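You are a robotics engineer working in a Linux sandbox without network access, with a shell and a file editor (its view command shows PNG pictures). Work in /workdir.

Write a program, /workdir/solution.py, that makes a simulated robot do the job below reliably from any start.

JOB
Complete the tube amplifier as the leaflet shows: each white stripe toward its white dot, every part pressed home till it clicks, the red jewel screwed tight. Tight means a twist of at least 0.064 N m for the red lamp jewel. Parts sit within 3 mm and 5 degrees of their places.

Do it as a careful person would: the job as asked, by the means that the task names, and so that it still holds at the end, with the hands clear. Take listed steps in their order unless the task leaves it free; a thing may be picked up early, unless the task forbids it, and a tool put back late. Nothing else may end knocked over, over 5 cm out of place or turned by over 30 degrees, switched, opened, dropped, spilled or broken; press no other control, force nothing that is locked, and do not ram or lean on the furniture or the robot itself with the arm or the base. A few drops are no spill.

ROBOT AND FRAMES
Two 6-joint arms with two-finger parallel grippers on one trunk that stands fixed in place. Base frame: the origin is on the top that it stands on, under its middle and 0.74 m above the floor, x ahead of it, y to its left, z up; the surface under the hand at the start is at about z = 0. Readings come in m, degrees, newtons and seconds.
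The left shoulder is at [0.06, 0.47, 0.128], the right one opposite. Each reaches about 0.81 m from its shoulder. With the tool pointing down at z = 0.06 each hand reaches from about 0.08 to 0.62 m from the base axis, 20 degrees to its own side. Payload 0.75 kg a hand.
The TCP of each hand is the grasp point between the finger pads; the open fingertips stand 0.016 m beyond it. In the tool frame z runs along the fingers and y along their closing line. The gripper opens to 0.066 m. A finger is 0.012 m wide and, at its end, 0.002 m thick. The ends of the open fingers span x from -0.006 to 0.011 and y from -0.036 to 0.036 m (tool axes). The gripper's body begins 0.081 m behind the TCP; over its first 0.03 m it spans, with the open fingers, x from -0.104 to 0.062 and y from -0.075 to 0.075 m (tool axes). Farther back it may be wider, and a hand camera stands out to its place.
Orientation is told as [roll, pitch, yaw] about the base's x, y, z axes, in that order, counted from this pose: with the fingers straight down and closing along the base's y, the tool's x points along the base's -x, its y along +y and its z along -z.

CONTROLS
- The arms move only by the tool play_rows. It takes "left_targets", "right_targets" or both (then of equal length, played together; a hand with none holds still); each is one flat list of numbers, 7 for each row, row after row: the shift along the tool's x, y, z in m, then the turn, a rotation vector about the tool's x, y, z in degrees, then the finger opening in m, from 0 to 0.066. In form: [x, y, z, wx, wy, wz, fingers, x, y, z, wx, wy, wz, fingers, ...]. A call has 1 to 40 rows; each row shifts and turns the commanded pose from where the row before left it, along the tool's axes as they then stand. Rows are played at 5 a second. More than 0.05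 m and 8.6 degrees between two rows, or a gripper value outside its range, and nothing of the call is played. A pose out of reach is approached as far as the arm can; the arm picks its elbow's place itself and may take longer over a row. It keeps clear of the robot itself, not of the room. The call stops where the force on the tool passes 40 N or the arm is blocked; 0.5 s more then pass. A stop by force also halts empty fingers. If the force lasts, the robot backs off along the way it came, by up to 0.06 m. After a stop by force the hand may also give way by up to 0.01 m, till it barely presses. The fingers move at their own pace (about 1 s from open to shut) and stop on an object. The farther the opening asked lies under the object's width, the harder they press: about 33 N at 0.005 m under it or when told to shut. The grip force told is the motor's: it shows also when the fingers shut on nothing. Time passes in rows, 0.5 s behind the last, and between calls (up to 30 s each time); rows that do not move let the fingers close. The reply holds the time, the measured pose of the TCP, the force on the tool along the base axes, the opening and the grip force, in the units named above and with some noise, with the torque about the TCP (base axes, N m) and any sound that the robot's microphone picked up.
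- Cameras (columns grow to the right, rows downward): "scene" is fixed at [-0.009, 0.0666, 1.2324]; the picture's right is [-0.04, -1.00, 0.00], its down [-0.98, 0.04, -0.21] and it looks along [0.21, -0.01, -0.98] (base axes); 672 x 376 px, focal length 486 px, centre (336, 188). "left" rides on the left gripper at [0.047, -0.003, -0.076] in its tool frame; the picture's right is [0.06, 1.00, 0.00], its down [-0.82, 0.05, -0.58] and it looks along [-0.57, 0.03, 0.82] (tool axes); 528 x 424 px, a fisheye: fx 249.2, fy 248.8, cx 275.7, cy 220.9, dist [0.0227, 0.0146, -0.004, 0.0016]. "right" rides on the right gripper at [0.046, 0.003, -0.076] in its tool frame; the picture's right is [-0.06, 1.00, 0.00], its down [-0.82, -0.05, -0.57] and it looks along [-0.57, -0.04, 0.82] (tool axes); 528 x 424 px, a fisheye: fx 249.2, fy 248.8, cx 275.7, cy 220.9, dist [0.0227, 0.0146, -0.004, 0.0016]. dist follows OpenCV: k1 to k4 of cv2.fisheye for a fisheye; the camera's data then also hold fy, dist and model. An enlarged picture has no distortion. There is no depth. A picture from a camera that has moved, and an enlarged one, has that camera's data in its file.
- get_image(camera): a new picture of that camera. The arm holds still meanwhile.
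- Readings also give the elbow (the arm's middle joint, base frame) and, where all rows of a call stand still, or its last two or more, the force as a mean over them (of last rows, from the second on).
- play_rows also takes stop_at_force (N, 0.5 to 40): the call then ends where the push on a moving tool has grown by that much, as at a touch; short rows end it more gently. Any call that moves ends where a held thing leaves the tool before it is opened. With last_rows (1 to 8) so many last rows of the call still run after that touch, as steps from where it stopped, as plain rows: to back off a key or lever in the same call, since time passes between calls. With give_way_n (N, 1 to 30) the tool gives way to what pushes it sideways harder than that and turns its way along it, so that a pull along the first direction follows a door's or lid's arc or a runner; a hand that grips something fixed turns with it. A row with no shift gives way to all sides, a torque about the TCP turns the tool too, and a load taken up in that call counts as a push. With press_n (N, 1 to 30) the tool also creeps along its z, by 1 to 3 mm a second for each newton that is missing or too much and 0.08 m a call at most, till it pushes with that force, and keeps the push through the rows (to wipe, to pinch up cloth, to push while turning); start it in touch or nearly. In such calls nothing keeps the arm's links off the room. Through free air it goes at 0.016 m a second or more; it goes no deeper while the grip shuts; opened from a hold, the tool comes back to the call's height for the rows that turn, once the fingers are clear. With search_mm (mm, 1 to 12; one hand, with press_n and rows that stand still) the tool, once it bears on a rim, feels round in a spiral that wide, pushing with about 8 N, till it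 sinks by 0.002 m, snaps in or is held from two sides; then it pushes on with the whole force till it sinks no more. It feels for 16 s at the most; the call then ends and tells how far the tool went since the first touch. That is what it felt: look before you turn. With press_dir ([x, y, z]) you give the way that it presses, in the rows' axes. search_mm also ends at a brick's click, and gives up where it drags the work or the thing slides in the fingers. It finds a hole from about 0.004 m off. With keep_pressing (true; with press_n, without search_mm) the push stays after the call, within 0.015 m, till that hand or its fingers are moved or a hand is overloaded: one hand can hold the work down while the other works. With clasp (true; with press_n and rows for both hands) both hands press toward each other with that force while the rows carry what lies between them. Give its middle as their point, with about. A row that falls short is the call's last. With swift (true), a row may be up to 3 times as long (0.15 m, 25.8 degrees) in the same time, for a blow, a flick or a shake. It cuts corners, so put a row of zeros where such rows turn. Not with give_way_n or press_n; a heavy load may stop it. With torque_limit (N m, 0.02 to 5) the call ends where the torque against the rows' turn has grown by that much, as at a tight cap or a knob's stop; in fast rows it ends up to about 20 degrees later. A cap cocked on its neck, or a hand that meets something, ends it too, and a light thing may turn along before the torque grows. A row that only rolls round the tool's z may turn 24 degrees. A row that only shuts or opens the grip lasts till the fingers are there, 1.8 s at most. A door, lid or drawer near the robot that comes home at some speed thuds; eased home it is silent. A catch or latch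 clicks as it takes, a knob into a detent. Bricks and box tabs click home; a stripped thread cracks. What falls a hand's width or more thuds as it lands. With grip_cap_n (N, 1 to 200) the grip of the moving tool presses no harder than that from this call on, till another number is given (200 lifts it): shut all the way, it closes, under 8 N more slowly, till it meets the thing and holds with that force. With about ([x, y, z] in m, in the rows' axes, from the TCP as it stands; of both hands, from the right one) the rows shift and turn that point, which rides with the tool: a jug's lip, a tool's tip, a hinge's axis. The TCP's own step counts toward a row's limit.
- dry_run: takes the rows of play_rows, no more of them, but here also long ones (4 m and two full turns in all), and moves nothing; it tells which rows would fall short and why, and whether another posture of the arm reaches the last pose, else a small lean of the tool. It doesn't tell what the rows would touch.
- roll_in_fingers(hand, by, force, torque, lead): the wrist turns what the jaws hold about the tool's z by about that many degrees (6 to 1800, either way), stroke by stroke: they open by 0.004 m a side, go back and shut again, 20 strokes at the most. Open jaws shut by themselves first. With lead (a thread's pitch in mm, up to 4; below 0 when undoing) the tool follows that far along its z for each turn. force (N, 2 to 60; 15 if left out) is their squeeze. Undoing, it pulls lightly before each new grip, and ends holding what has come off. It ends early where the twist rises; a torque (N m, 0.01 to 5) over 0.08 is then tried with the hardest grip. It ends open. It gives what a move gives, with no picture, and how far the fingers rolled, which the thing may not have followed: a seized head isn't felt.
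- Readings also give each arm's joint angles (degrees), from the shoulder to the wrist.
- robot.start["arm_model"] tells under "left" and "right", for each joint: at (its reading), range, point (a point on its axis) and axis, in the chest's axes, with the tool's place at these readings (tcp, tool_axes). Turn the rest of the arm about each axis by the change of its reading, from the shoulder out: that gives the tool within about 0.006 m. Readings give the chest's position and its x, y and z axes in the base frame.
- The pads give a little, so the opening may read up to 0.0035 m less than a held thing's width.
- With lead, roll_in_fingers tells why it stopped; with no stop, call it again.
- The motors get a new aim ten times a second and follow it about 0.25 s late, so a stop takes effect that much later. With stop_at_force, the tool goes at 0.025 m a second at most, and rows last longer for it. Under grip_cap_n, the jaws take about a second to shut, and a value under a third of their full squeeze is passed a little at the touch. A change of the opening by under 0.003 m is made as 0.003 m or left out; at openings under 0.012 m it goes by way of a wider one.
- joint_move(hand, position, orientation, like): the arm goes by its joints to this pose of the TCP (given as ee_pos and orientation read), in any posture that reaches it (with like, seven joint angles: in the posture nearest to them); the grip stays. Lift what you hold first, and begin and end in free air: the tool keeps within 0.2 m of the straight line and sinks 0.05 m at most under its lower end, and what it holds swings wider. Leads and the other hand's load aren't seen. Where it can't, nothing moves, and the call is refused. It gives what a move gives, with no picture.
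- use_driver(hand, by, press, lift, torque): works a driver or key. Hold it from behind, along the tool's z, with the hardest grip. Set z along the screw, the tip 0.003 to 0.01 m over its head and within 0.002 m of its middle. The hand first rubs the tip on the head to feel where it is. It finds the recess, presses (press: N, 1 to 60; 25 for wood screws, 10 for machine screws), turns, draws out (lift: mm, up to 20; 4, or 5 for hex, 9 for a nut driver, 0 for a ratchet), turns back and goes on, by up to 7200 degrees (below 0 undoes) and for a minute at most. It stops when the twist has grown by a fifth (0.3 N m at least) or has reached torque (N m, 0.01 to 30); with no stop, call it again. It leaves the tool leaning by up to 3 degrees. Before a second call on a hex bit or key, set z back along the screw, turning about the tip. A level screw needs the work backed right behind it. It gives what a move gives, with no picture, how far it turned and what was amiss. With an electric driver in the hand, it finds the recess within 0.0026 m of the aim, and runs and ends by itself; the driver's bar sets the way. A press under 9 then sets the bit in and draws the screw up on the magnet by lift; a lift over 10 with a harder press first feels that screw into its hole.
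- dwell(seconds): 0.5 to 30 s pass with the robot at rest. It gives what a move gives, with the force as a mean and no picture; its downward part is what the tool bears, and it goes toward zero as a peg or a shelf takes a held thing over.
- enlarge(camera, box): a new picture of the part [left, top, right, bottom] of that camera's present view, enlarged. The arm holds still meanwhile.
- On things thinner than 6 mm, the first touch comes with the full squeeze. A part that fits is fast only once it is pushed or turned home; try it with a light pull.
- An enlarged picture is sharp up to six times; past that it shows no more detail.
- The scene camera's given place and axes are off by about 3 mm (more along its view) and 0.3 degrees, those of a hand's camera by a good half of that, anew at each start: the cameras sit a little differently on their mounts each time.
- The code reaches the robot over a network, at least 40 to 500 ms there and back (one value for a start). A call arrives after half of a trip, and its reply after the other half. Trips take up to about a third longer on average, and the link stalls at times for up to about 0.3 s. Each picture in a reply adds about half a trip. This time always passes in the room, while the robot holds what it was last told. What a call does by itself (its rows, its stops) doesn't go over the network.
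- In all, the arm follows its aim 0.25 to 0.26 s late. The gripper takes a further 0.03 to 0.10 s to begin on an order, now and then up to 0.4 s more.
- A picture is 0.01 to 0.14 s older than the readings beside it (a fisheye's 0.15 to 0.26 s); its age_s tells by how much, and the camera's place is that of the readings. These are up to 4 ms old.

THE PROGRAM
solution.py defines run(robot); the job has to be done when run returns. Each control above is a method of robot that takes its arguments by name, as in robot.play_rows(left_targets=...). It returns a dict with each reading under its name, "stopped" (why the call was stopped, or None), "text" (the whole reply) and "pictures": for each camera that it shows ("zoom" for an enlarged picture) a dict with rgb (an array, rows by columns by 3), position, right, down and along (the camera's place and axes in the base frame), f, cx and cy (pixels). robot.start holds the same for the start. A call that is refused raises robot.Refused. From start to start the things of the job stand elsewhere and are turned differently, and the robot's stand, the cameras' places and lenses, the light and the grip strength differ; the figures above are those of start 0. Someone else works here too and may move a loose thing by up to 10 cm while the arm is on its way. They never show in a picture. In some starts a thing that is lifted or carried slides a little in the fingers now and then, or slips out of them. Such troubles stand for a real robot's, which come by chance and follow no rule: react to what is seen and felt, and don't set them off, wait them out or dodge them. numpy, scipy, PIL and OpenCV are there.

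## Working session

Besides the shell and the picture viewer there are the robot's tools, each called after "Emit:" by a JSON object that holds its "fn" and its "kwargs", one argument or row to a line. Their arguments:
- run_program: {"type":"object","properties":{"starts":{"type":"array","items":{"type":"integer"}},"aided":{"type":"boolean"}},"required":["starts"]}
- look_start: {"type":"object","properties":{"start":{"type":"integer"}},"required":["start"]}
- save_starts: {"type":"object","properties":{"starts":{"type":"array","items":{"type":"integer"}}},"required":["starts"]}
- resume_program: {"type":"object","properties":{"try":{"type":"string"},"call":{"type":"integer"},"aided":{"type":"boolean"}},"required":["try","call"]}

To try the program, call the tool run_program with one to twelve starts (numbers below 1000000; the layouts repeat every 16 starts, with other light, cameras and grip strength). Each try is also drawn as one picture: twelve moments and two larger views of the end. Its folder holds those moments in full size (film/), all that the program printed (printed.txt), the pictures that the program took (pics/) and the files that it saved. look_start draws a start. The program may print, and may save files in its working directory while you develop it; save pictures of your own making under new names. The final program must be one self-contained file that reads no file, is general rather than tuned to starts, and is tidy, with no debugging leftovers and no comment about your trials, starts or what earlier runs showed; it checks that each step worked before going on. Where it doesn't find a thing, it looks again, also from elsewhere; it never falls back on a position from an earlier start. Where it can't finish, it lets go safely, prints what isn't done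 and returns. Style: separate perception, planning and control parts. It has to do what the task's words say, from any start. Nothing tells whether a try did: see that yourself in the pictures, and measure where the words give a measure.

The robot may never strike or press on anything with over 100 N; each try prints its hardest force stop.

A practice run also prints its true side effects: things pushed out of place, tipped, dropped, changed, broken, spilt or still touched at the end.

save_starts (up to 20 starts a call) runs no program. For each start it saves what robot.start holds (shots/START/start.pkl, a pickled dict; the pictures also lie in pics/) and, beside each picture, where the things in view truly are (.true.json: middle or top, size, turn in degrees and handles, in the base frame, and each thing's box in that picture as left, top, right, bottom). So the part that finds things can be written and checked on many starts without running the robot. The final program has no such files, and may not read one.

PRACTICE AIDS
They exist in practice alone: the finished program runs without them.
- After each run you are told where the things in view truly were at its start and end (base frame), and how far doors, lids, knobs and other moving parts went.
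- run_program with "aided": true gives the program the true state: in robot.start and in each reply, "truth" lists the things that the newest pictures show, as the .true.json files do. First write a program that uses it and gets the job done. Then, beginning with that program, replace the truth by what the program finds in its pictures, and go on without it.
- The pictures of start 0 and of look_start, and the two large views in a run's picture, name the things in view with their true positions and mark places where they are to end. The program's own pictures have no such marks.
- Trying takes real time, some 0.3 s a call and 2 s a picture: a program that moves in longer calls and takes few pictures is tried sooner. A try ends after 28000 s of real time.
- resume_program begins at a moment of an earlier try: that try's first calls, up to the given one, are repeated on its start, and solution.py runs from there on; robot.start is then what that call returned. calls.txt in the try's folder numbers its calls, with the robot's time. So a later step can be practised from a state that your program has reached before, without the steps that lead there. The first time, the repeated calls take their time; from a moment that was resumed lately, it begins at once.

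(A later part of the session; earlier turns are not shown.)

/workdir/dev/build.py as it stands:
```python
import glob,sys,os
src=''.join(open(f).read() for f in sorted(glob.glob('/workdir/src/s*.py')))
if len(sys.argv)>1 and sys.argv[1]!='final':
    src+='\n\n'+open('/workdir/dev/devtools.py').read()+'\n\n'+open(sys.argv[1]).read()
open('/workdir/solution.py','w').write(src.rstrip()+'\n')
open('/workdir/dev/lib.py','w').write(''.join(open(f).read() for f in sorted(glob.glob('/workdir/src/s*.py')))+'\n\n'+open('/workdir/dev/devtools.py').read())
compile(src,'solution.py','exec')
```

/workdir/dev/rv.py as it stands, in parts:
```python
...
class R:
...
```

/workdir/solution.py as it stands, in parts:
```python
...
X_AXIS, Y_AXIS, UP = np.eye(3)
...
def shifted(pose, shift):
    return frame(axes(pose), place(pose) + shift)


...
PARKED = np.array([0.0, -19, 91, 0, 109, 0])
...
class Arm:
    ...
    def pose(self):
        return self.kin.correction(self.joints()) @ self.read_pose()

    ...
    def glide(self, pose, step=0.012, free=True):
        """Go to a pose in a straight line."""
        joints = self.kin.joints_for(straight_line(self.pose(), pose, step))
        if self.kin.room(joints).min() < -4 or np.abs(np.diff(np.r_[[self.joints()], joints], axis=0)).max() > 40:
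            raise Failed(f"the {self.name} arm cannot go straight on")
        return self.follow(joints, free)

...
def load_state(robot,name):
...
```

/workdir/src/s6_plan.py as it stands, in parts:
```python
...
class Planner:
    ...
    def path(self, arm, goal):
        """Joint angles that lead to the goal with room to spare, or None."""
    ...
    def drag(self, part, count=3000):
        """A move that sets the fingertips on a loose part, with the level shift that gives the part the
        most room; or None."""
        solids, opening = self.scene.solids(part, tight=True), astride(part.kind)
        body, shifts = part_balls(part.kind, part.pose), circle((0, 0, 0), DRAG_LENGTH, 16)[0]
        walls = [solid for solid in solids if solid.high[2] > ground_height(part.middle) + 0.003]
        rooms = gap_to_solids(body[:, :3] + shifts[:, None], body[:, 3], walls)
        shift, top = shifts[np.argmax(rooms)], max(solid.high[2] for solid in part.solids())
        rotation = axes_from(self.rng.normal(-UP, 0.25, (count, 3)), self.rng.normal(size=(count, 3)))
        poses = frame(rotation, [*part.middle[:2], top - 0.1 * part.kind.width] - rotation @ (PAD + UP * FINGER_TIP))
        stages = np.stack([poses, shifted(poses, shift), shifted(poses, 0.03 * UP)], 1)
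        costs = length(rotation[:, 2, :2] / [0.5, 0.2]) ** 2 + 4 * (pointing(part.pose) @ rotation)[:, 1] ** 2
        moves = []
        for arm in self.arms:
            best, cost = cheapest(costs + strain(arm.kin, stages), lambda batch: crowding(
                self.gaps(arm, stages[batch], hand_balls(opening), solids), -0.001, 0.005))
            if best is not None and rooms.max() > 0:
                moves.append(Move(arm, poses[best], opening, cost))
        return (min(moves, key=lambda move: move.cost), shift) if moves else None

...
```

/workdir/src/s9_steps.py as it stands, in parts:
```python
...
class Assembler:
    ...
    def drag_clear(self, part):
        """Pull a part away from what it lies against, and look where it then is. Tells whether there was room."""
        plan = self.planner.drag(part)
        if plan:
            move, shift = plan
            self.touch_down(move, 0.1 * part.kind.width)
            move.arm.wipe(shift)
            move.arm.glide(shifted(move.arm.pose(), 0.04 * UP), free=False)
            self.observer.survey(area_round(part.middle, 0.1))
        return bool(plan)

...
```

```bash
cd /workdir; for s in 0 3 6; do grep -v "^    #" runs/034_start$s/log.txt | cut -c1-250; done; grep -n "" runs/034_start3/log.txt | sed -n '5,30p' | cut -c1-330
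```

```text
DRAGTEST red jewel [144.4 -228.7 9.9] [57.2 -3.2 -0.0] ('right', np.float64(0.37089646063518183), '[9.6 23.1 0.0]')
DRAG_CLEAR@4 t7 
  POISE tries 3 [-0.1 -0.2 -1.0]
  SINK from [-0.1 -0.2 7.0] to [0.4 0.7 -1.1] tcp [0.4 0.6 -1.1] calls 2 [-2.1, -1.8, 3.4] {}
SURVEY@16 t28 (array([[ 0.0444, -0.3287],
       [ 0.2444, -0.1287]]),)
LISTED cpu 5 views 20 tubes 0.63 [75.7 -253.2 19.0]; jewer 0.52 [145.7 -214.9 9.9]
DRAGGED [1.3 13.8 -0.0] [55.4 -14.8 -0.0]
DRAGTEST pointer knob [-252.3 -322.0 9.5] [-0.0 0.0 57.3] ('right', np.float64(3.217365253631709e-05), '[25.0 0.0 0.0]')
DRAG_CLEAR@60 t93 
  POISE tries 2 [0.3 0.3 -1.3]
  SINK from [0.3 0.3 7.3] to [-0.2 -0.5 2.2] tcp [-0.2 -0.4 2.2] calls 2 [-0.8, -1.0, 4.3] {}
SURVEY@69 t113 (array([[-0.345 , -0.422 ],
       [-0.1523, -0.222 ]]),)
LISTED cpu 2 views 16 knobp 0.79 [-236.1 -320.0 9.5]; knobp 0.77 [-183.1 -241.7 9.5]
DRAGGED [16.2 2.0 0.0] [-0.0 0.0 57.3]
CLEAR_HANDS@105 t165 
END t 165.0 calls 105 cpu 8.618357776 rss 175
DRAGTEST pointer knob [233.7 -74.2 9.4] [-0.0 0.0 57.3] ('right', np.float64(0.7334398861633051), '[25.0 0.0 0.0]')
DRAG_CLEAR@4 t7 
  POISE tries 3 [0.3 0.0 1.0]
  SINK from [0.3 0.0 9.6] to [2.4 1.0 3.8] tcp [2.1 0.9 3.7] calls 2 [-2.6, -2.4, 6.5] {}
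!! drag_clear@15 Failed: the right arm cannot go straight on
DRAGFAIL the right arm cannot go straight on
DRAGGED [0.0 0.0 0.0] [-0.0 0.0 57.3]
DRAGTEST pointer knob [-220.5 -196.7 9.4] [-0.0 0.0 57.3] ('right', np.float64(0.0006734265793428827), '[25.0 0.0 0.0]')
DRAG_CLEAR@15 t24 
  POISE tries 3 [-0.4 1.2 -0.1]
  SINK from [-0.4 1.2 8.5] to [-1.2 0.2 3.0] tcp [-1.2 0.2 3.0] calls 2 [-0.9, 1.0, 2.8] {}
SURVEY@27 t43 (array([[-0.3205, -0.2967],
       [-0.1205, -0.0967]]),)
LISTED cpu 4 views 12 knobp 0.81 [-205.4 -194.5 9.5]; tubes 0.58 [-182.4 -123.0 10.0]
DRAGGED [15.2 2.2 0.0] [-0.0 0.0 57.3]
DRAGTEST tube shield [-47.1 -313.8 40.0] [-0.0 -0.0 57.3] ('right', np.float64(0.0008203742039924785), '[17.7 17.7 0.0]')
DRAG_CLEAR@55 t83 
  POISE tries 3 [-0.2 0.1 -1.0]
  SINK from [-0.2 0.1 7.7] to [-0.4 -0.1 2.9] tcp [-0.4 -0.1 2.9] calls 2 [0.5, -0.2, 2.0] {}
SURVEY@66 t103 (array([[-0.1471, -0.4138],
       [ 0.0529, -0.2138]]),)
LISTED cpu 3 views 16 shiet 0.72 [-70.7 -360.5 22.2]; shiet 0.68 [-47.5 -313.4 40.0]
DRAGGED [-0.3 0.5 0.0] [-0.0 0.0 57.3]
CLEAR_HANDS@102 t150 
END t 150.0 calls 102 cpu 9.271981729 rss 169
DRAGTEST red jewel [78.7 -347.2 19.7] [0.0 0.0 57.3] ('right', np.float64(9.934739230008133e-05), '[25.0 0.0 0.0]')
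DRAG_CLEAR@4 t7 
  POISE tries 2 [0.4 0.3 -0.8]
  SINK from [0.4 0.3 7.2] to [0.3 0.3 -1.3] tcp [0.3 0.3 -1.2] calls 2 [-0.8, -0.3, 5.7] {}
SURVEY@14 t21 (array([[-0.0213, -0.4472],
       [ 0.1787, -0.2472]]),)
LISTED cpu 8 views 16 shiet 0.67 [73.4 -272.6 22.2]; tubes 0.65 [71.2 -409.8 20.5]; jewer 0.62 [97.8 -344.6 19.7]
DRAGGED [19.1 2.6 0.0] [0.0 0.0 57.3]
DRAGTEST pointer knob [-125.0 -286.4 18.5] [-0.0 0.0 57.3] ('right', np.float64(3.2674150399038275e-05), '[-23.1 9.6 0.0]')
DRAG_CLEAR@50 t59 
  POISE tries 3 [0.1 0.6 0.1]
  SINK from [0.1 0.6 8.7] to [-0.1 -0.5 2.6] tcp [0.0 -0.5 2.6] calls 2 [0.5, 0.2, 1.9] {}
SURVEY@61 t81 (array([[-0.225 , -0.3864],
       [-0.025 , -0.1864]]),)
LISTED cpu 8 views 18 knobp 0.79 [-136.8 -279.3 18.5]; knobp 0.72 [-160.2 -377.8 16.8]; shiet 0.67 [-46.5 -313.4 40.0]; tubes 0.64 [-205.0 -376.5 10.0]; tubes 0.58 [-133.4 -216.2 20.3]
DRAGGED [-11.9 7.1 -0.0] [-0.0 0.0 57.3]
DRAGTEST pointer knob [-93.7 -489.0 9.5] [-0.0 0.0 57.3] ('right', np.float64(0.0008270517824774323), '[9.6 23.1 0.0]')
DRAG_CLEAR@101 t124 
  POISE tries 2 [0.3 -0.0 0.2]
  SINK from [0.3 -0.0 8.8] to [-0.1 -0.1 2.6] tcp [-0.1 -0.1 2.6] calls 2 [2.2, 0.9, 3.6] {}
SURVEY@110 t145 (array([[-0.1937, -0.589 ],
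       [ 0.0063, -0.389 ]]),)
LISTED cpu 2 views 12 knobp 0.74 [-89.2 -479.2 9.5]
DRAGGED [4.6 9.9 -0.0] [-0.0 0.0 57.3]
CLEAR_HANDS@138 t177 
END t 177.1 calls 138 cpu 19.890312895 rss 175
5:DRAGTEST pointer knob [233.7 -74.2 9.4] [-0.0 0.0 57.3] ('right', np.float64(0.7334398861633051), '[25.0 0.0 0.0]')
6:DRAG_CLEAR@4 t7 
7:    #5 t8.3 r play1 p[-47.4 -399.8 324.0] F[3.1, 0.7, 2.1] T[0.01, 0.0, 0.01] gap 14.9/0 
8:    #6 t12.7 r play17 p[229.1 -72.3 54.8] F[-7.8, -5.2, -0.8] T[-0.07, 0.01, 0.06] gap 14.9/0 
9:    #7 t13.6 r play1 p[231.4 -71.3 49.7] F[-6.9, -4.8, -0.6] T[0.05, 0.05, -0.02] gap 14.9/0 
10:    #8 t14.6 r play1 p[231.6 -71.8 41.1] F[2.5, 1.9, 1.1] T[-0.01, 0.07, 0.04] gap 14.9/0 
11:    #9 t15.5 r play1 p[229.4 -74.1 44.3] F[-0.8, 0.4, -2.0] T[0.0, -0.04, -0.07] gap 14.9/0 
12:    #10 t16.4 r play1 p[231.0 -74.1 37.4] F[3.9, 2.6, 1.1] T[0.0, 0.04, 0.03] gap 14.9/0 
13:    #11 t17.4 r play1 p[229.7 -73.5 44.8] F[-0.5, 0.3, -2.8] T[-0.04, -0.02, -0.02] gap 14.9/0 
14:    #12 t18.5 r play1 p[231.2 -72.9 41.9] F[-2.0, -1.2, 0.4] T[0.0, -0.04, 0.05] gap 14.9/0 
15:  POISE tries 3 [0.3 0.0 1.0]
16:    #13 t20.2 r play5 p[233.0 -72.0 36.2] F[-1.5, 0.2, 4.6] T[0.01, 0.09, 0.04] gap 14.5/0 
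17:    #14 t22.0 r play5 p[233.1 -72.0 36.0] F[-2.6, -2.4, 6.5] T[0.03, 0.03, 0.03] gap 14.5/0 
18:  SINK from [0.3 0.0 9.6] to [2.4 1.0 3.8] tcp [2.1 0.9 3.7] calls 2 [-2.6, -2.4, 6.5] {}
19:    #15 t24.5 r play9 p[260.2 -67.9 35.9] F[-9.8, -4.4, 5.7] T[-0.03, 0.01, -0.04] gap 14.9/0 
20:!! drag_clear@15 Failed: the right arm cannot go straight on
21:DRAGFAIL the right arm cannot go straight on
22:DRAGGED [0.0 0.0 0.0] [-0.0 0.0 57.3]
23:DRAGTEST pointer knob [-220.5 -196.7 9.4] [-0.0 0.0 57.3] ('right', np.float64(0.0006734265793428827), '[25.0 0.0 0.0]')
24:DRAG_CLEAR@15 t24 
25:    #16 t25.6 r join p[261.0 -67.9 39.0] F[-7.3, -4.8, 0.4] T[0.0, -0.07, -0.04] gap 14.9/0 
26:    #17 t29.8 r play17 p[-217.3 -193.8 56.6] F[0.9, 2.6, -0.6] T[-0.06, -0.03, -0.01] gap 14.9/0 
27:    #18 t30.7 r play1 p[-219.2 -195.2 46.7] F[1.1, 0.4, 1.5] T[-0.04, 0.07, 0.03] gap 14.9/0 
28:    #19 t31.7 r play1 p[-220.4 -194.4 40.0] F[0.7, -1.0, 2.1] T[-0.02, 0.01, 0.07] gap 14.9/0 
29:    #20 t32.8 r play1 p[-222.6 -193.5 48.2] F[0.8, 0.0, -1.1] T[-0.03, 0.04, 0.04] gap 14.9/0 
30:    #21 t33.7 r play1 p[-222.1 -191.9 39.5] F[0.2, 0.5, 2.0] T[-0.05, 0.02, 0.02] gap 14.9/0 
```

```bash
cd /workdir; cat dev/ed.py; python3 - <<'E'
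p='src/s6_plan.py'; s=open(p).read()
a="stages = np.stack([poses, shifted(poses, shift), shifted(poses, 0.03 * UP)], 1)"
assert s.count(a)==1
s=s.replace(a,"stages = np.stack([shifted(poses, way + rise * UP) for way in (0, shift) for rise in (0, 0.03)], 1)")
open(p,'w').write(s)
p='src/s9_steps.py'; s=open(p).read()
a="move.arm.glide(shifted(move.arm.pose(), 0.04 * UP), free=False)"
assert s.count(a)==1
s=s.replace(a,"move.arm.glide(shifted(move.pose, shift + 0.03 * UP), free=False)")
open(p,'w').write(s)
E
python3 dev/build.py dev/h5.py; cp dev/final_v1.py solution.py; cd dev; cat > t70.py <<'E'
from rv import *
import time
hard=pickle.load(open('/workdir/data/hard0.pkl','rb'))+pickle.load(open('/workdir/data/hard1.pkl','rb'))
for f,i in hard:
    cell=load_state(R(),f); P=cell.planner; t=time.time()
    r=[P.path(cell.arms[i],PARKED) for _ in range(5)]
    print(f[14:],[x and len(x) for x in r],'%.1f'%((time.time()-t)/5),flush=True)
E
timeout 500 python3 t70.py & timeout 500 python3 t64.py 2 150 | tail -30; wait
```

```text
def sub(p,*pairs):
    p='/workdir/'+p; s=open(p).read()
    for a,b in zip(pairs[::2],pairs[1::2]):
        assert s.count(a)==1,(p,a,s.count(a)); s=s.replace(a,b)
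    open(p,'w').write(s)
027_start146/st/393.pkl [3, 2, 2, 2, 2] 1.3
027_start150/st/466.pkl [2, 2, 2, 2, 4] 1.5
027_start151/st/453.pkl [2, 2, 2, 2, 2] 0.7
027_start156/st/1049.pkl [3, 4, 3, 3, 3] 2.0
027_start158/st/395.pkl [2, 2, 4, 2, 2] 1.1
026_start143/st/825.pkl [3, 2, 3, 4, 2] 1.4
027_start146/st/1010.pkl [2, 3, 2, 2, 2] 1.7
027_start151/st/416.pkl [2, 2, 2, 3, 3] 1.7
027_start156/st/1240.pkl [3, 2, 2, 3, 3] 0.8
post pointer knob [-282.5 -25.4 12.9] 262 seen True pick False drag ('left', np.float64(1.5), '[23.1 9.6 0.0]') after True
board red jewel [139.2 -52.0 10.2] 282 seen True pick False drag None after None
post pointer knob [-286.4 -54.0 12.9] 233 seen True pick False drag ('left', np.float64(1.2), '[23.1 -9.6 0.0]') after True
post pointer knob [-289.4 -65.1 12.9] 220 seen True pick False drag ('left', np.float64(1.3), '[17.7 -17.7 0.0]') after True
obst pointer knob [161.3 -206.0 12.9] 91 seen True pick False drag ('right', np.float64(0.1), '[-9.6 -23.1 0.0]') after True
post pointer knob [-297.0 -75.3 12.9] 190 seen True pick False drag ('left', np.float64(0.7), '[17.7 -17.7 0.0]') after True
chassis pointer knob [-119.1 -106.4 21.9] 69 seen True pick False drag ('right', np.float64(1.4), '[-25.0 0.0 0.0]') after True
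obst red jewel [153.1 -233.0 10.2] 111 seen True pick False drag ('right', np.float64(0.2), '[-9.6 23.1 0.0]') after True
foot pointer knob [-203.1 -427.1 12.9] 297 seen True pick False drag None after None
foot pointer knob [-283.3 -393.3 12.9] 347 seen True pick False drag None after None
board red jewel [140.6 -88.4 10.2] 312 seen True pick False drag None after None
chassis small tube [-116.1 9.6 19.3] 91 seen True pick False drag ('right', np.float64(2.7), '[-25.0 0.0 0.0]') after True
foot pointer knob [-258.6 -392.7 12.9] 17 seen True pick False drag None after None
foot pointer knob [-182.9 -440.1 12.9] 253 seen True pick False drag None after None
chassis pointer knob [-120.5 -162.8 21.9] 65 seen True pick False drag ('right', np.float64(1.2), '[-25.0 0.0 0.0]') after True
obst pointer knob [77.7 -457.8 12.9] 20 seen True pick False drag ('right', np.float64(1.4), '[23.1 9.6 0.0]') after True
chassis pointer knob [-121.0 -34.3 21.9] 126 seen True pick False drag ('left', np.float64(0.6), '[-25.0 0.0 0.0]') after True
chassis red jewel [-116.0 -116.3 19.2] 45 seen True pick False drag ('right', np.float64(1.2), '[-25.0 0.0 0.0]') after True
chassis pointer knob [-119.9 0.9 21.9] 83 seen True pick False drag ('right', np.float64(1.6), '[-25.0 0.0 0.0]') after True
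chassis red jewel [-115.2 -19.5 19.2] 74 seen True pick False drag ('right', np.float64(2.9), '[-25.0 0.0 0.0]') after True
board 74 unseen 0 unpickable 2 dragged 0 ok after 0
chassis 24 unseen 0 unpickable 7 dragged 7 ok after 7
foot 6 unseen 0 unpickable 4 dragged 0 ok after 0
obst 3 unseen 0 unpickable 3 dragged 3 ok after 3
part 14 unseen 0 unpickable 0 dragged 0 ok after 0
post 19 unseen 0 unpickable 4 dragged 4 ok after 4
ring 10 unseen 0 unpickable 0 dragged 0 ok after 0
```

```bash
cd /workdir; for r in runs/028_* runs/029_* runs/030_start175; do echo "== $r"; cat $r/printed.txt | cut -c1-200; done; cat src/s4_view.py
```

```text
== runs/028_start160
black power tube 4: the black power tube does not sit right
The amplifier is complete.
== runs/028_start161
blue capacitor 2: the blue capacitor did not go into its seat
The amplifier is complete.
== runs/028_start162
small tube 2: the small tube is not where it was seen
The amplifier is complete.
== runs/028_start163
The amplifier is complete.
== runs/028_start164
blue capacitor 2: the blue capacitor slipped out of the fingers
pointer knob 2: the pointer knob is not where it was seen
pointer knob 3: the pointer knob does not sit right
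The amplifier is complete.
== runs/028_start165
The amplifier is complete.
== runs/028_start166
small tube 3: the small tube came loose again
small tube 3: the small tube did not click home
small tube 3: the small tube is not where it was seen
small tube 3: no small tube was seen where a hand can take it
The amplifier is complete.
== runs/029_start167
blue capacitor 1: the left arm cannot go straight on
brown rectifier: there is no free way for the left arm
brown rectifier: there is no free way for the left arm
tube shield 2: the tube shield is not where it was seen
pointer knob 1: the pointer knob came loose again
The amplifier is complete.
== runs/029_start168
small tube 3: the fingers did not get round the small tube
The amplifier is complete.
== runs/029_start169
blue capacitor 1: the blue capacitor did not click home
black power tube 3: the black power tube does not sit right
The amplifier is complete.
== runs/029_start170
tube shield 1: the tube shield did not click home
small tube 1: the small tube did not click home
The amplifier is complete.
== runs/029_start171
blue capacitor 1: the blue capacitor slipped out of the fingers
pointer knob 1: the pointer knob came loose again
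pointer knob 3: the pointer knob does not sit right
The amplifier is complete.
== runs/029_start172
The amplifier is complete.
== runs/029_start173
tube shield 3: there is no free way for the right arm
tube shield 3: there is no free way for the right arm
The amplifier is complete.
== runs/030_start175
The amplifier is complete.
# ======================================================================================
# Perception: pictures
# ======================================================================================

EDGE_NOISE = 0.6


def sample(image, pixels):
    """The image's values at an array of sub-pixel places."""
    flat = pixels.reshape(-1, 2).astype(np.float32)
    width = min(len(flat), 4096)
    grid = np.concatenate([flat, np.zeros((-len(flat) % width, 2), np.float32)]).reshape(-1, width, 2)
    values = cv2.remap(image, grid, None, cv2.INTER_LINEAR, borderMode=cv2.BORDER_REPLICATE)
    return values.reshape(-1, *image.shape[2:])[:len(flat)].reshape(*pixels.shape[:-1], *image.shape[2:])


def picture_pose(picture):
    u, _, vt = np.linalg.svd(np.stack([picture["right"], picture["down"], picture["along"]], 1))
    return frame(u @ vt, picture["position"])


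class View:
    """A picture with its lens and the camera's pose in the chassis frame. `blinds` may stand in the
    way; `slack` is how far the camera's place may be off against that of the views it is used with."""

    slack = 0.0

    def __init__(self, picture, pose):
        self.rgb = np.ascontiguousarray(picture["rgb"])
        self.focal = np.array([picture["f"], picture.get("fy", picture["f"])], float)
        self.centre = np.array([picture["cx"], picture["cy"]]) - 0.5
        self.fisheye = picture["dist"] if picture.get("model") == "fisheye" else None
        self.pose, self.read_pose = pose, picture_pose(picture)
        self.size = np.array(self.rgb.shape[1::-1])
        self.blinds = list(CHASSIS)

    @property
    def eye(self):
        return self.pose[:3, 3]

    def taken_as_exact(self):
        twin = copy(self)
        twin.slack, twin.edges = 0.0, self.edges
        return twin

    def gray(self):
        return cv2.cvtColor(self.rgb, cv2.COLOR_RGB2GRAY).astype(np.float32)

    @cached_property
    def edges(self):
        """Sharp edges as bytes: strength times cosine and sine of twice their direction."""
        tone = np.sqrt(self.rgb.astype(np.float32) + 8)
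        tone = cv2.GaussianBlur(tone, (0, 0), 0.8) - cv2.GaussianBlur(tone, (0, 0), 4)
        dx, dy = cv2.Sobel(tone, -1, 1, 0), cv2.Sobel(tone, -1, 0, 1)
        xx, yy, xy = (cv2.transform(product, np.ones((1, 3))) for product in (dx * dx, dy * dy, dx * dy))
        scale = 2.5 * cv2.GaussianBlur(xx + yy, (0, 0), 2.5) + EDGE_NOISE
        return (np.clip(np.dstack([yy - xx, -2 * xy]) / scale[..., None], -1, 1) * 127 + 128).astype(np.uint8)

    def edge_strength(self, pixels, directions):
        """How well an edge with the given direction in the picture shows, from -1 to 1."""
        (x, y), found = np.moveaxis(unit(directions), -1, 0), (sample(self.edges, pixels) - 128.0) / 127
        return found[..., 0] * (x * x - y * y) + found[..., 1] * 2 * x * y

    def _bent(self, angle):
        k, square = self.fisheye, angle * angle
        return 1 + square * (k[0] + square * (k[1] + square * (k[2] + square * k[3])))

    def project(self, points, pose=None):
        pose = self.pose if pose is None else pose
        local = (np.asarray(points) - pose[:3, 3]) @ pose[:3, :3]
        if self.fisheye is None:
            return local[..., :2] / np.maximum(local[..., 2:], 1e-4) * self.focal + self.centre
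        out = np.hypot(local[..., :1], local[..., 1:2]) + 1e-12
        angle = np.arctan2(out, local[..., 2:])
        return local[..., :2] * (angle * self._bent(angle) / out) * self.focal + self.centre

    def rays(self, pixels):
        flat = (np.asarray(pixels, float) - self.centre) / self.focal
        if self.fisheye is None:
            local = np.concatenate([flat, np.ones_like(flat[..., :1])], -1)
        else:
            angle = out = np.linalg.norm(flat, axis=-1, keepdims=True) + 1e-12
            for _ in range(8):
                angle = out / self._bent(angle)
            local = np.concatenate([flat * np.sin(angle) / out, np.cos(angle)], -1)
        return unit(local @ self.pose[:3, :3].T)

    def on_level(self, pixels, height):
        rays = self.rays(pixels)
        return self.eye + rays * (height - self.eye[2]) / np.minimum(rays[..., 2:], -1e-3)

    def shows(self, pixels, margin=3):
        return np.all((pixels > margin) & (pixels < self.size - 1 - margin), -1)

    def edge_normals(self, points, tangents, outward):
        """Where edge points fall in the picture, and the edges' outward normals there."""
        pixels = self.project(points)
        along = self.project(points + 1e-4 * tangents) - pixels
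        normals = unit(np.stack([along[:, 1], -along[:, 0]], 1))
        facing = np.sum(normals * (self.project(points + 1e-4 * outward) - pixels), 1, keepdims=True)
        return pixels, normals * np.where(facing < 0, -1, 1)


def peak_offsets(strength, offsets, reach):
    """For each row of strengths: the refined offset and the height of its best peak."""
    best = np.clip(np.argmax(strength * np.exp(-0.5 * (offsets / reach) ** 2), 1), 2, len(offsets) - 3)
    rows = np.arange(len(best))
    before, top, after = (strength[rows, best + k] for k in (-2, 0, 2))
    shift = 0.5 * (before - after) / np.minimum(before - 2 * top + after, -1e-3)
    return offsets[best] + np.clip(shift, -1, 1) * (offsets[2] - offsets[0]), top


# ======================================================================================
# Perception: the chassis
# ======================================================================================

def chassis_marks():
    """Edge points on the chassis with normals that point from bright to dark."""
    rings = [((*p, OCTAL_TOP), 0.0155, 24, 1) for p in OCTAL_SOCKETS]
    rings += [((*p, NOVAL_TOP), 0.011, 20, 1) for p in NOVAL_SOCKETS]
    rings += [((*p, NOVAL_TOP), 0.0065, 14, -1) for p in NOVAL_SOCKETS]
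    rings += [((*p, DECK), 0.002, 8, 1) for p in WHITE_DOTS]
    drawn = [(*circle(centre, radius, count), sign) for centre, radius, count, sign in rings]
    return np.concatenate([p for p, _, _ in drawn]), np.concatenate([n * sign for _, n, sign in drawn])


MARKS, MARK_NORMALS = chassis_marks()
MARK_TANGENTS = np.cross(MARK_NORMALS, UP)
ANY_WAY, LEVEL_ONLY = np.repeat([0.05, 0.01], 3), np.array([1e-4, 1e-4, 0.05, 0.01, 0.01, 1e-5])


def search_chassis(view, reach, turns):
    """Camera poses at which the chassis marks match the picture roughly, the best first."""
    blurred = cv2.GaussianBlur(np.log(view.gray() + 10), (0, 0), 2.0)
    slope = np.stack([cv2.Sobel(blurred, -1, 1, 0), cv2.Sobel(blurred, -1, 0, 1)], -1)
    slope /= np.linalg.norm(slope, axis=-1, keepdims=True) + 0.15
    xs, ys = (np.arange(-r, r + 1e-6, 0.004) for r in reach)
    shifts = np.stack([*np.meshgrid(xs, ys), np.zeros((len(ys), len(xs)))], -1).reshape(-1, 3)
    found = []
    for turn in turns:
        pose = nudged(view.pose, np.r_[0, 0, turn, 0, 0, 0], view.eye)
        scores = []
        for chunk in np.array_split(shifts, len(shifts) // 1500 + 1):
            points = MARKS[::3] + chunk[:, None]
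            pixels = view.project(points, pose)
            normals = unit(view.project(points + 1e-4 * MARK_NORMALS[::3], pose) - pixels)
            scores.append(np.sum(-np.sum(sample(slope, pixels) * normals, -1) * view.shows(pixels), 1))
        scores = np.concatenate(scores)
        for _ in range(2):
            best = np.argmax(scores)
            found.append((scores[best], shifted(pose, -shifts[best])))
            scores[np.linalg.norm(shifts - shifts[best], axis=1) < 0.02] = -np.inf
    return [pose for _, pose in sorted(found, key=lambda item: -item[0])]


def fit_chassis(view, pose, spread):
    """Refine a camera pose on the marks, within the spread of its turn and shift. Returns the pose, its
    weights and the count of marks met."""
    gray, seen = view.gray(), copy(view)
    seen.pose, shown = pose, ~hidden(view.blinds, MARKS + MM * UP, place(pose))
    for reach in (6, 4, 2.5, 1.5):
        pixels, normals = seen.edge_normals(MARKS, MARK_TANGENTS, MARK_NORMALS)
        offsets = np.arange(-reach - 1, reach + 1.01, 0.5)
        profile = sample(gray, pixels[:, None] + normals[:, None] * offsets[:, None])
        gaps, strength = peak_offsets(profile[:, :-4] - profile[:, 4:], offsets[2:-2], reach)
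        usable = shown & seen.shows(pixels) & (strength > 12)
        slopes = np.stack([np.sum((seen.project(MARKS, nudged(seen.pose, 1e-5 * e, DECK_MIDDLE)) - pixels)
                                  * normals, 1) * 1e5 for e in np.eye(6)], 1)
        step = np.zeros(6)
        for scale in (reach, reach / 2, reach / 4, reach / 4):
            weight = usable / (1 + ((slopes @ step - gaps) / scale) ** 2)
            information = slopes.T @ (slopes * weight[:, None]) + np.diag(spread ** -2.0)
            step = np.linalg.solve(information, slopes.T @ (weight * gaps))
        seen.pose = nudged(seen.pose, step, DECK_MIDDLE)
    met = int(np.sum(usable & (np.abs(slopes @ step - gaps) < 0.4)))
    floor = np.diag(np.r_[[rad(0.04)] * 3, [0.00012] * 3] ** 2)
    weights = np.linalg.cholesky(np.linalg.inv(0.25 * np.linalg.inv(information) + floor)).T
    return seen.pose, weights, met


def find_chassis(view, reach, turns, count, spread):
    """The best fit of the chassis from the camera's own pose and from some rough matches."""
    poses = [view.pose] + search_chassis(view, reach, turns)[:count]
    return max((fit_chassis(view, pose, spread) for pose in poses), key=lambda fit: fit[2])
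```

```bash
cd /workdir; cat src/s5_parts.py; python3 dev/lint.py | grep -v "unused local"
```

```text
# ======================================================================================
# Perception: the pose of one part
# ======================================================================================

def spread_along(line, spacing):
    """Evenly spaced points on a line of (height, radius) pairs, with its direction there."""
    points, directions = [], []
    for a, b in zip(line, line[1:]):
        count = max(1, round(length(b - a) / spacing))
        points.append(a + (b - a) * (np.arange(count)[:, None] + 0.5) / count)
        directions.append(np.tile(unit(b - a), (count, 1)))
    return np.concatenate(points), np.concatenate(directions)


@cache
def edge_samples(kind, spacing):
    outline = [np.concatenate(x) for x in zip(*(spread_along(o, spacing) for o in kind.outlines))]
    rims = [circle(UP * z, r, round(2 * np.pi * r / spacing / 1.3)) for z, r in kind.rims]
    points, normals = (np.concatenate(x) for x in zip(*rims))
    return *outline, points, np.cross(UP, normals)


@cache
def dome_samples(kind, spacing):
    """Points on the folds of a part's dome, their directions, and the normals below and above them."""
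    dome, found = kind.outlines[-1], []
    slopes = np.r_[unit(np.diff(dome, axis=0)), [[0, -1]]]
    for (z, r), below, above in zip(dome[1:], slopes, slopes[1:]):
        points, out = circle(UP * z, r, round(2 * np.pi * r / spacing))
        found.append([points, np.cross(UP, out), *(out * dz - UP * dr for dz, dr in (below, above))])
    return [np.concatenate(x) for x in zip(*found)]


def part_edges(kind, pose, eye, spacing=2 * MM):
    """Points on the part's edges that show from the eye, with the edges' directions."""
    outline, slope, rim_points, rim_directions = edge_samples(kind, spacing)
    eye = transform(inverse(pose), eye)
    (z, r), (dz, dr) = outline.T, slope.T
    cosine = (r + dr / dz * (eye[2] - z)) / (np.hypot(eye[0], eye[1]) + 1e-9)
    grazed = np.abs(cosine) < 0.97
    z, r, dz, dr, swing = z[grazed], r[grazed], dz[grazed], dr[grazed], np.arccos(cosine[grazed])
    points, directions = [rim_points], [rim_directions]
    if kind.domed:
        folds, along, below, above = dome_samples(kind, spacing)
        on_skyline = dot(below, eye - folds) * dot(above, eye - folds) < 0
        in_front = dot(np.cross(rim_directions, UP), unit(eye - rim_points)) > -0.25
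        points, directions = [rim_points[in_front], folds[on_skyline]], [rim_directions[in_front], along[on_skyline]]
    for side in (1, -1):
        out = level_directions(np.arctan2(eye[1], eye[0]) + side * swing)
        points.append(out * r[:, None] + UP * z[:, None])
        directions.append(unit(np.cross(out * dz[:, None] - UP * dr[:, None], points[-1] - eye)))
    points, directions = np.concatenate(points), np.concatenate(directions)
    shown = ~hidden(kind.opaque, points, eye, -0.05 * MM)
    shown &= np.abs(dot(directions, unit(points - eye))) < 0.9
    return transform(pose, points[shown]), directions[shown] @ axes(pose).T


def edge_profiles(kind, pose, views, offsets, drift=np.zeros(3)):
    """For the part's edge points in all views: their place, their normal, the picture's edge strength at
    offsets along that normal, the size of a pixel there, and the view's slack, which `drift` takes up."""
    found = []
    for view in views:
        points, directions = part_edges(kind, shifted(pose, view.slack * drift), view.eye)
        pixels = view.project(points)
        shown = view.shows(pixels) & ~hidden(view.blinds, points, view.eye, 0.5 * MM)
        points, directions, pixels = points[shown], directions[shown], pixels[shown]
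        normals = unit(np.cross(directions, points - view.eye))
        across = (view.project(points + 1e-4 * normals) - pixels) * 1e4
        along = view.project(points + 1e-4 * directions) - pixels
        if len(points):
            strength = view.edge_strength(pixels[:, None] + across[:, None] * offsets[:, None], along[:, None])
            found.append((points, normals, strength, 1 / length(across), np.full((len(points), 1), view.slack)))
    return [np.concatenate(x) for x in zip(*found)] if found else None


def doubt(rotation, turns, shifts):
    """A covariance from spreads in degrees and millimetres about and along the rotation's axes."""
    root = np.kron(np.eye(2), rotation) * np.r_[rad(turns), np.multiply(shifts, MM)]
    return root @ root.T


ANY_POSE = doubt(np.eye(3), [17] * 3, [10] * 3)


def fit_part(kind, pose, views, reach=4 * MM, doubts=ANY_POSE):
    """Move a part's pose till its edges lie on those of the pictures. The roll is kept.

    `doubts` is the covariance of the given pose: turn about the part's middle, then shift.
    """
    hold, moved = block_diag(np.linalg.inv(doubts), np.eye(3)), np.zeros(9)
    for width in np.geomspace(reach / 2, 0.25 * MM, 5):
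        offsets = np.linspace(-2.5, 2.5, 41) * max(width, 0.5 * MM)
        profiles = edge_profiles(kind, pose, views, offsets, moved[6:])
        if profiles is None:
            break
        points, normals, strength, pixel, slack = profiles
        middle, axis = transform(pose, kind.middle), pointing(pose)
        slopes = np.c_[np.cross(points - middle, normals), normals, normals * slack]
        slopes[:, :3] -= np.outer(slopes[:, :3] @ axis, axis)
        strength, step = np.maximum(strength, 0) ** 2, np.zeros(9)
        spread = np.hypot(width, pixel)
        for _ in range(6):
            near = np.exp(-0.5 * ((offsets - (slopes @ step)[:, None]) / spread[:, None]) ** 2)
            votes = strength * near
            total = votes.sum(1)
            weight = total / (total + 0.02 * near.sum(1) + 1e-9) / (4 * spread) ** 2
            gaps = votes @ offsets / (total + 1e-9)
            step = np.linalg.solve(slopes.T @ (slopes * weight[:, None]) + hold,
                                   slopes.T @ (weight * gaps) - hold @ moved)
        step[:3] -= axis * (step[:3] @ axis)
        pose, moved = nudged(pose, step[:6], middle), moved + step
    return pose


def as_seen_in(view, kind, pose):
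    """The pose fitted to one view alone, so that the error of its camera's place drops out."""
    spread = max(view.slack, 0.7 * MM)
    return fit_part(kind, pose, [view.taken_as_exact()], 2 * spread, doubt(np.eye(3), [0.7] * 3, [spread / MM] * 3))


def edge_score(kind, pose, views):
    """The share of the part's edges that the pictures bear out. Its sides or its ends alone will not do."""
    offsets = np.linspace(-0.6, 0.6, 9) * MM
    profiles = [edge_profiles(kind, as_seen_in(view, kind, pose) if view.slack else pose, [view], offsets)
                for view in views]
    if not any(profiles):
        return 0.0
    normals, strength = [np.concatenate(x) for x in zip(*filter(None, profiles))][1:3]
    matches, at_ends = strength.max(1), np.abs(normals @ pointing(pose)) > 0.5
    weakest = min(matches[group].mean() for group in (at_ends, ~at_ends) if group.mean() > 0.2)
    return min(matches.sum() / (len(matches) + 25), weakest + 0.15)


# For each tint, the ranges of red over green, of blue over green and of its brightness against the ground.
TINTS = {"blue": [(0.1, 1.05), (1.2, 9), (0.1, 9)], "red": [(2.7, 99), (0.1, 9), (0.1, 9)],
         "black": [(0.85, 1.7), (0.45, 1.15), (0.01, 0.55)], "brown": [(1.5, 2.6), (0.1, 0.9), (0.3, 0.8)],
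         "cream": [(0.9, 1.25), (0.75, 1.1), (1.0, 9)], "dusky": [(0.9, 1.27), (0.77, 1.1), (0.3, 0.88)],
         "grey": [(0.9, 1.25), (0.75, 1.1), (0.6, 1.8)]}


def surface_colour(kind, pose, stretch, view):
    """The median colour of a stretch of the part's surface, or None if it hardly shows."""
    eye = transform(inverse(pose), view.eye)
    z, r = spread_along(stretch, 2 * MM)[0].T
    out = level_directions(np.arctan2(eye[1], eye[0]) + np.linspace(-0.6, 0.6, 7))
    points = (out[:, None] * (r[:, None] + 0.1 * MM) + UP * (z[:, None] + 0.1 * MM)).reshape(-1, 3)
    points = transform(pose, points[~hidden(kind.opaque, points, eye, -0.1 * MM)])
    pixels = view.project(points[~hidden(view.blinds, points, view.eye)])
    pixels = pixels[view.shows(pixels)]
    return np.median(sample(view.rgb, pixels), 0) + 1 if len(pixels) > 3 else None


def tint_score(kind, pose, views, rough=False):
    """How well the colours at this pose suit the kind, from 0.3 to 1. For a rough pose, only the
    kind's first tint counts."""
    around, misfit = circle(transform(pose, kind.middle), kind.height / 2 + 0.015, 32)[0], 0.0
    grounds = [np.median(sample(view.rgb, view.project(around)).mean(1)) + 1 for view in views]
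    for tint, stretch in list(kind.tints.items())[:1 if rough else None]:
        colours = [surface_colour(kind, pose, stretch, view) for view in views]
        shades = [[c[0] / c[1], c[2] / c[1], c.mean() / ground] for c, ground in zip(colours, grounds) if c is not None]
        shade = np.median(shades, 0) if shades else None
        misfit += np.sum(np.log(shade / np.clip(shade, *np.transpose(TINTS[tint]))) ** 2) if shades else 0.025
    return 0.3 + 0.7 * np.exp(-misfit / 0.2 ** 2)


def end_for_end(kind, pose):
    return pose @ frame(rot_x(np.pi), UP * kind.height)


def slid_into_place(kind, pose, views, reach):
    """The pose slid along the part's axis to where the edges across it match best."""
    offsets = np.arange(-reach, reach + 1e-6, 0.4 * MM)
    profiles = edge_profiles(kind, pose, views, offsets)
    if profiles is None:
        return pose
    normals, strength = profiles[1:3]
    columns = np.round((np.outer(normals @ pointing(pose), offsets) + reach) / (0.4 * MM)).astype(int)
    votes = np.take_along_axis(np.maximum(strength, 0), np.minimum(columns, len(offsets) - 1), 1).sum(0)
    return shifted(pose, pointing(pose) * offsets[np.argmax(np.convolve(votes, np.ones(3), "same"))])


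def shape_score(kind, pose, views):
    """How well the pictures bear out a part's shape at this pose. A knob's pointer tells its top."""
    score = edge_score(kind, pose, views)
    if kind is KNOB:
        evidence, seen = stripe_evidence(kind, pose, views)
        score *= 1 + 0.4 * (min(evidence.max(), 0.6) - 0.3) * min(seen.max(), 1)
    return score


def fit_score(kind, pose, views):
    """How well shape and colours suit a part that rests on the table at this pose."""
    return shape_score(kind, pose, views) * tint_score(kind, pose, views)


def surprise(kind, pose, expected, doubts):
    """The squared distance of a pose from the expected one, counted in spreads. Ends are not told apart."""
    axis = pointing(pose) * np.sign(pointing(pose) @ pointing(expected))
    step = np.r_[np.cross(pointing(expected), axis), transform(pose, kind.middle) - transform(expected, kind.middle)]
    return step @ np.linalg.solve(doubts, step)


def best_fit(kind, poses, views, reach, doubts=ANY_POSE, score=fit_score):
    """The best of the fits from several guesses, as (score, pose). The first guess is the likeliest."""
    fits = [fit_part(kind, pose, views, reach, doubts) for pose in poses]
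    slid = [slid_into_place(kind, pose, views, 2 * reach) for pose in fits]
    fits += [fit_part(kind, b, views, 2 * MM, doubts) for a, b in zip(fits, slid) if pose_gap(a, b)[0] > 1 * MM]
    return max(((score(kind, pose, views), pose) for pose in fits),
               key=lambda fit: fit[0] - 0.1 * np.log1p(surprise(kind, fit[1], poses[0], doubts) / 8))


ROLLS = rad(np.arange(0, 360, 1.5))


def line_tones(kind, pose, line, view):
    """For every roll and for points on a line along the part: the logarithms of the colours in five
    columns (the outer two lie beside a stripe), and how squarely the points face the view."""
    (z, r), (dz, dr) = (x.T for x in spread_along(line, length(line[1] - line[0]) / 9))
    out = level_directions(ROLLS[:, None, None] + np.array([-2.4, -0.8, 0, 0.8, 2.4]) * MM / r[:, None])
    points = transform(pose, (out * r[:, None, None] + UP * z[:, None, None]).reshape(-1, 3)).reshape(out.shape)
    pixels, middles = view.project(points), points[:, :, 2]
    normals = (out[:, :, 2] * dz[:, None] - UP * dr[:, None]) @ axes(pose).T
    facing = dot(normals, unit(view.eye - middles)) * view.shows(pixels[:, :, 2])
    facing *= ~hidden(view.blinds, middles.reshape(-1, 3), view.eye).reshape(facing.shape)
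    return np.log(sample(view.rgb, pixels) + 20.0), facing


def stripe_on_dark(kind, pose, view):
    """For every roll: how much a stripe there outshines its sides, and how well the place shows."""
    tones, facing = line_tones(kind, pose, kind.stripe, view)
    tones, weights = tones.mean(-1), np.clip(facing - 0.15, 0, 0.5)
    contrast = tones[..., 1:4].mean(-1) - 0.7 * tones[..., ::4].max(-1) - 0.3 * tones[..., ::4].min(-1)
    return (contrast * weights).sum(1) / (weights.sum(1) + 0.05), 2 * weights.mean(1)


def stripe_on_glass(kind, pose, view):
    """The same for clear glass, where anything may show beside the stripe. Unlike a glint, the stripe
    is even, and just a shade lighter than the base under it."""
    tones, facing = line_tones(kind, pose, kind.stripe, view)
    base, base_facing = line_tones(kind, pose, kind.tints["cream"], view)
    colour = tones[:, :, 1:4].mean((1, 2), keepdims=True)
    differences = np.mean((tones - colour) ** 2, -1)
    sides = np.minimum(np.sqrt(differences[..., ::4]), 0.5).mean(1).min(1)
    lighter = (colour - base[:, :, 1:4]).mean((1, 2, 3))
    misfit = np.sqrt(differences[..., 1:4].mean((1, 2))) + np.maximum(np.abs(lighter - 0.24) - 0.07, 0)
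    seen = np.clip(8 * np.minimum(facing.min(1), base_facing.mean(1)) - 3.7, 0, 1)
    return sides / (misfit + 0.02) / 7 * (seen > 0), seen


def stripe_evidence(kind, pose, views):
    """For every roll: how much speaks for the white stripe being there, and how well it showed."""
    total, seen = np.zeros(len(ROLLS)), np.zeros(len(ROLLS))
    for view in views:
        evidence, weight = (stripe_on_glass if kind is SMALL_TUBE else stripe_on_dark)(kind, pose, view)
        total, seen = total + evidence * weight, seen + weight
    return total / (seen + 0.15), seen


def find_stripe(kind, pose, view):
    """The stripe's roll from the pose's x axis, how clearly it showed, and how well each roll showed."""
    evidence, seen = stripe_evidence(kind, as_seen_in(view, kind, pose), [view])
    best = np.argmax(evidence)
    near = np.arange(best - 6, best + 7)
    peak = np.maximum(evidence[near % len(ROLLS)] - 0.4 * evidence[best], 1e-9)
    return peak @ near / peak.sum() * ROLLS[1], evidence[best], seen


unused globals ['_', 'run']
unknown attrs []
stored never read []
long lines [] total 2767
```

```bash
cd /workdir; python3 dev/build.py final; cp solution.py dev/final_v2.py; rm -rf src_ctx12a; cp -r src src_ctx12a; grep -n -i -E "pickle|open\(|truth|start [0-9]|print\(" solution.py; wc -l solution.py
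```

```text
2373:                print(f"{seat.name}: {error}")
2764:        print(error)
2767:    print("Not done: " + ", ".join(missing) if missing else "The amplifier is complete.")
2767 solution.py
```

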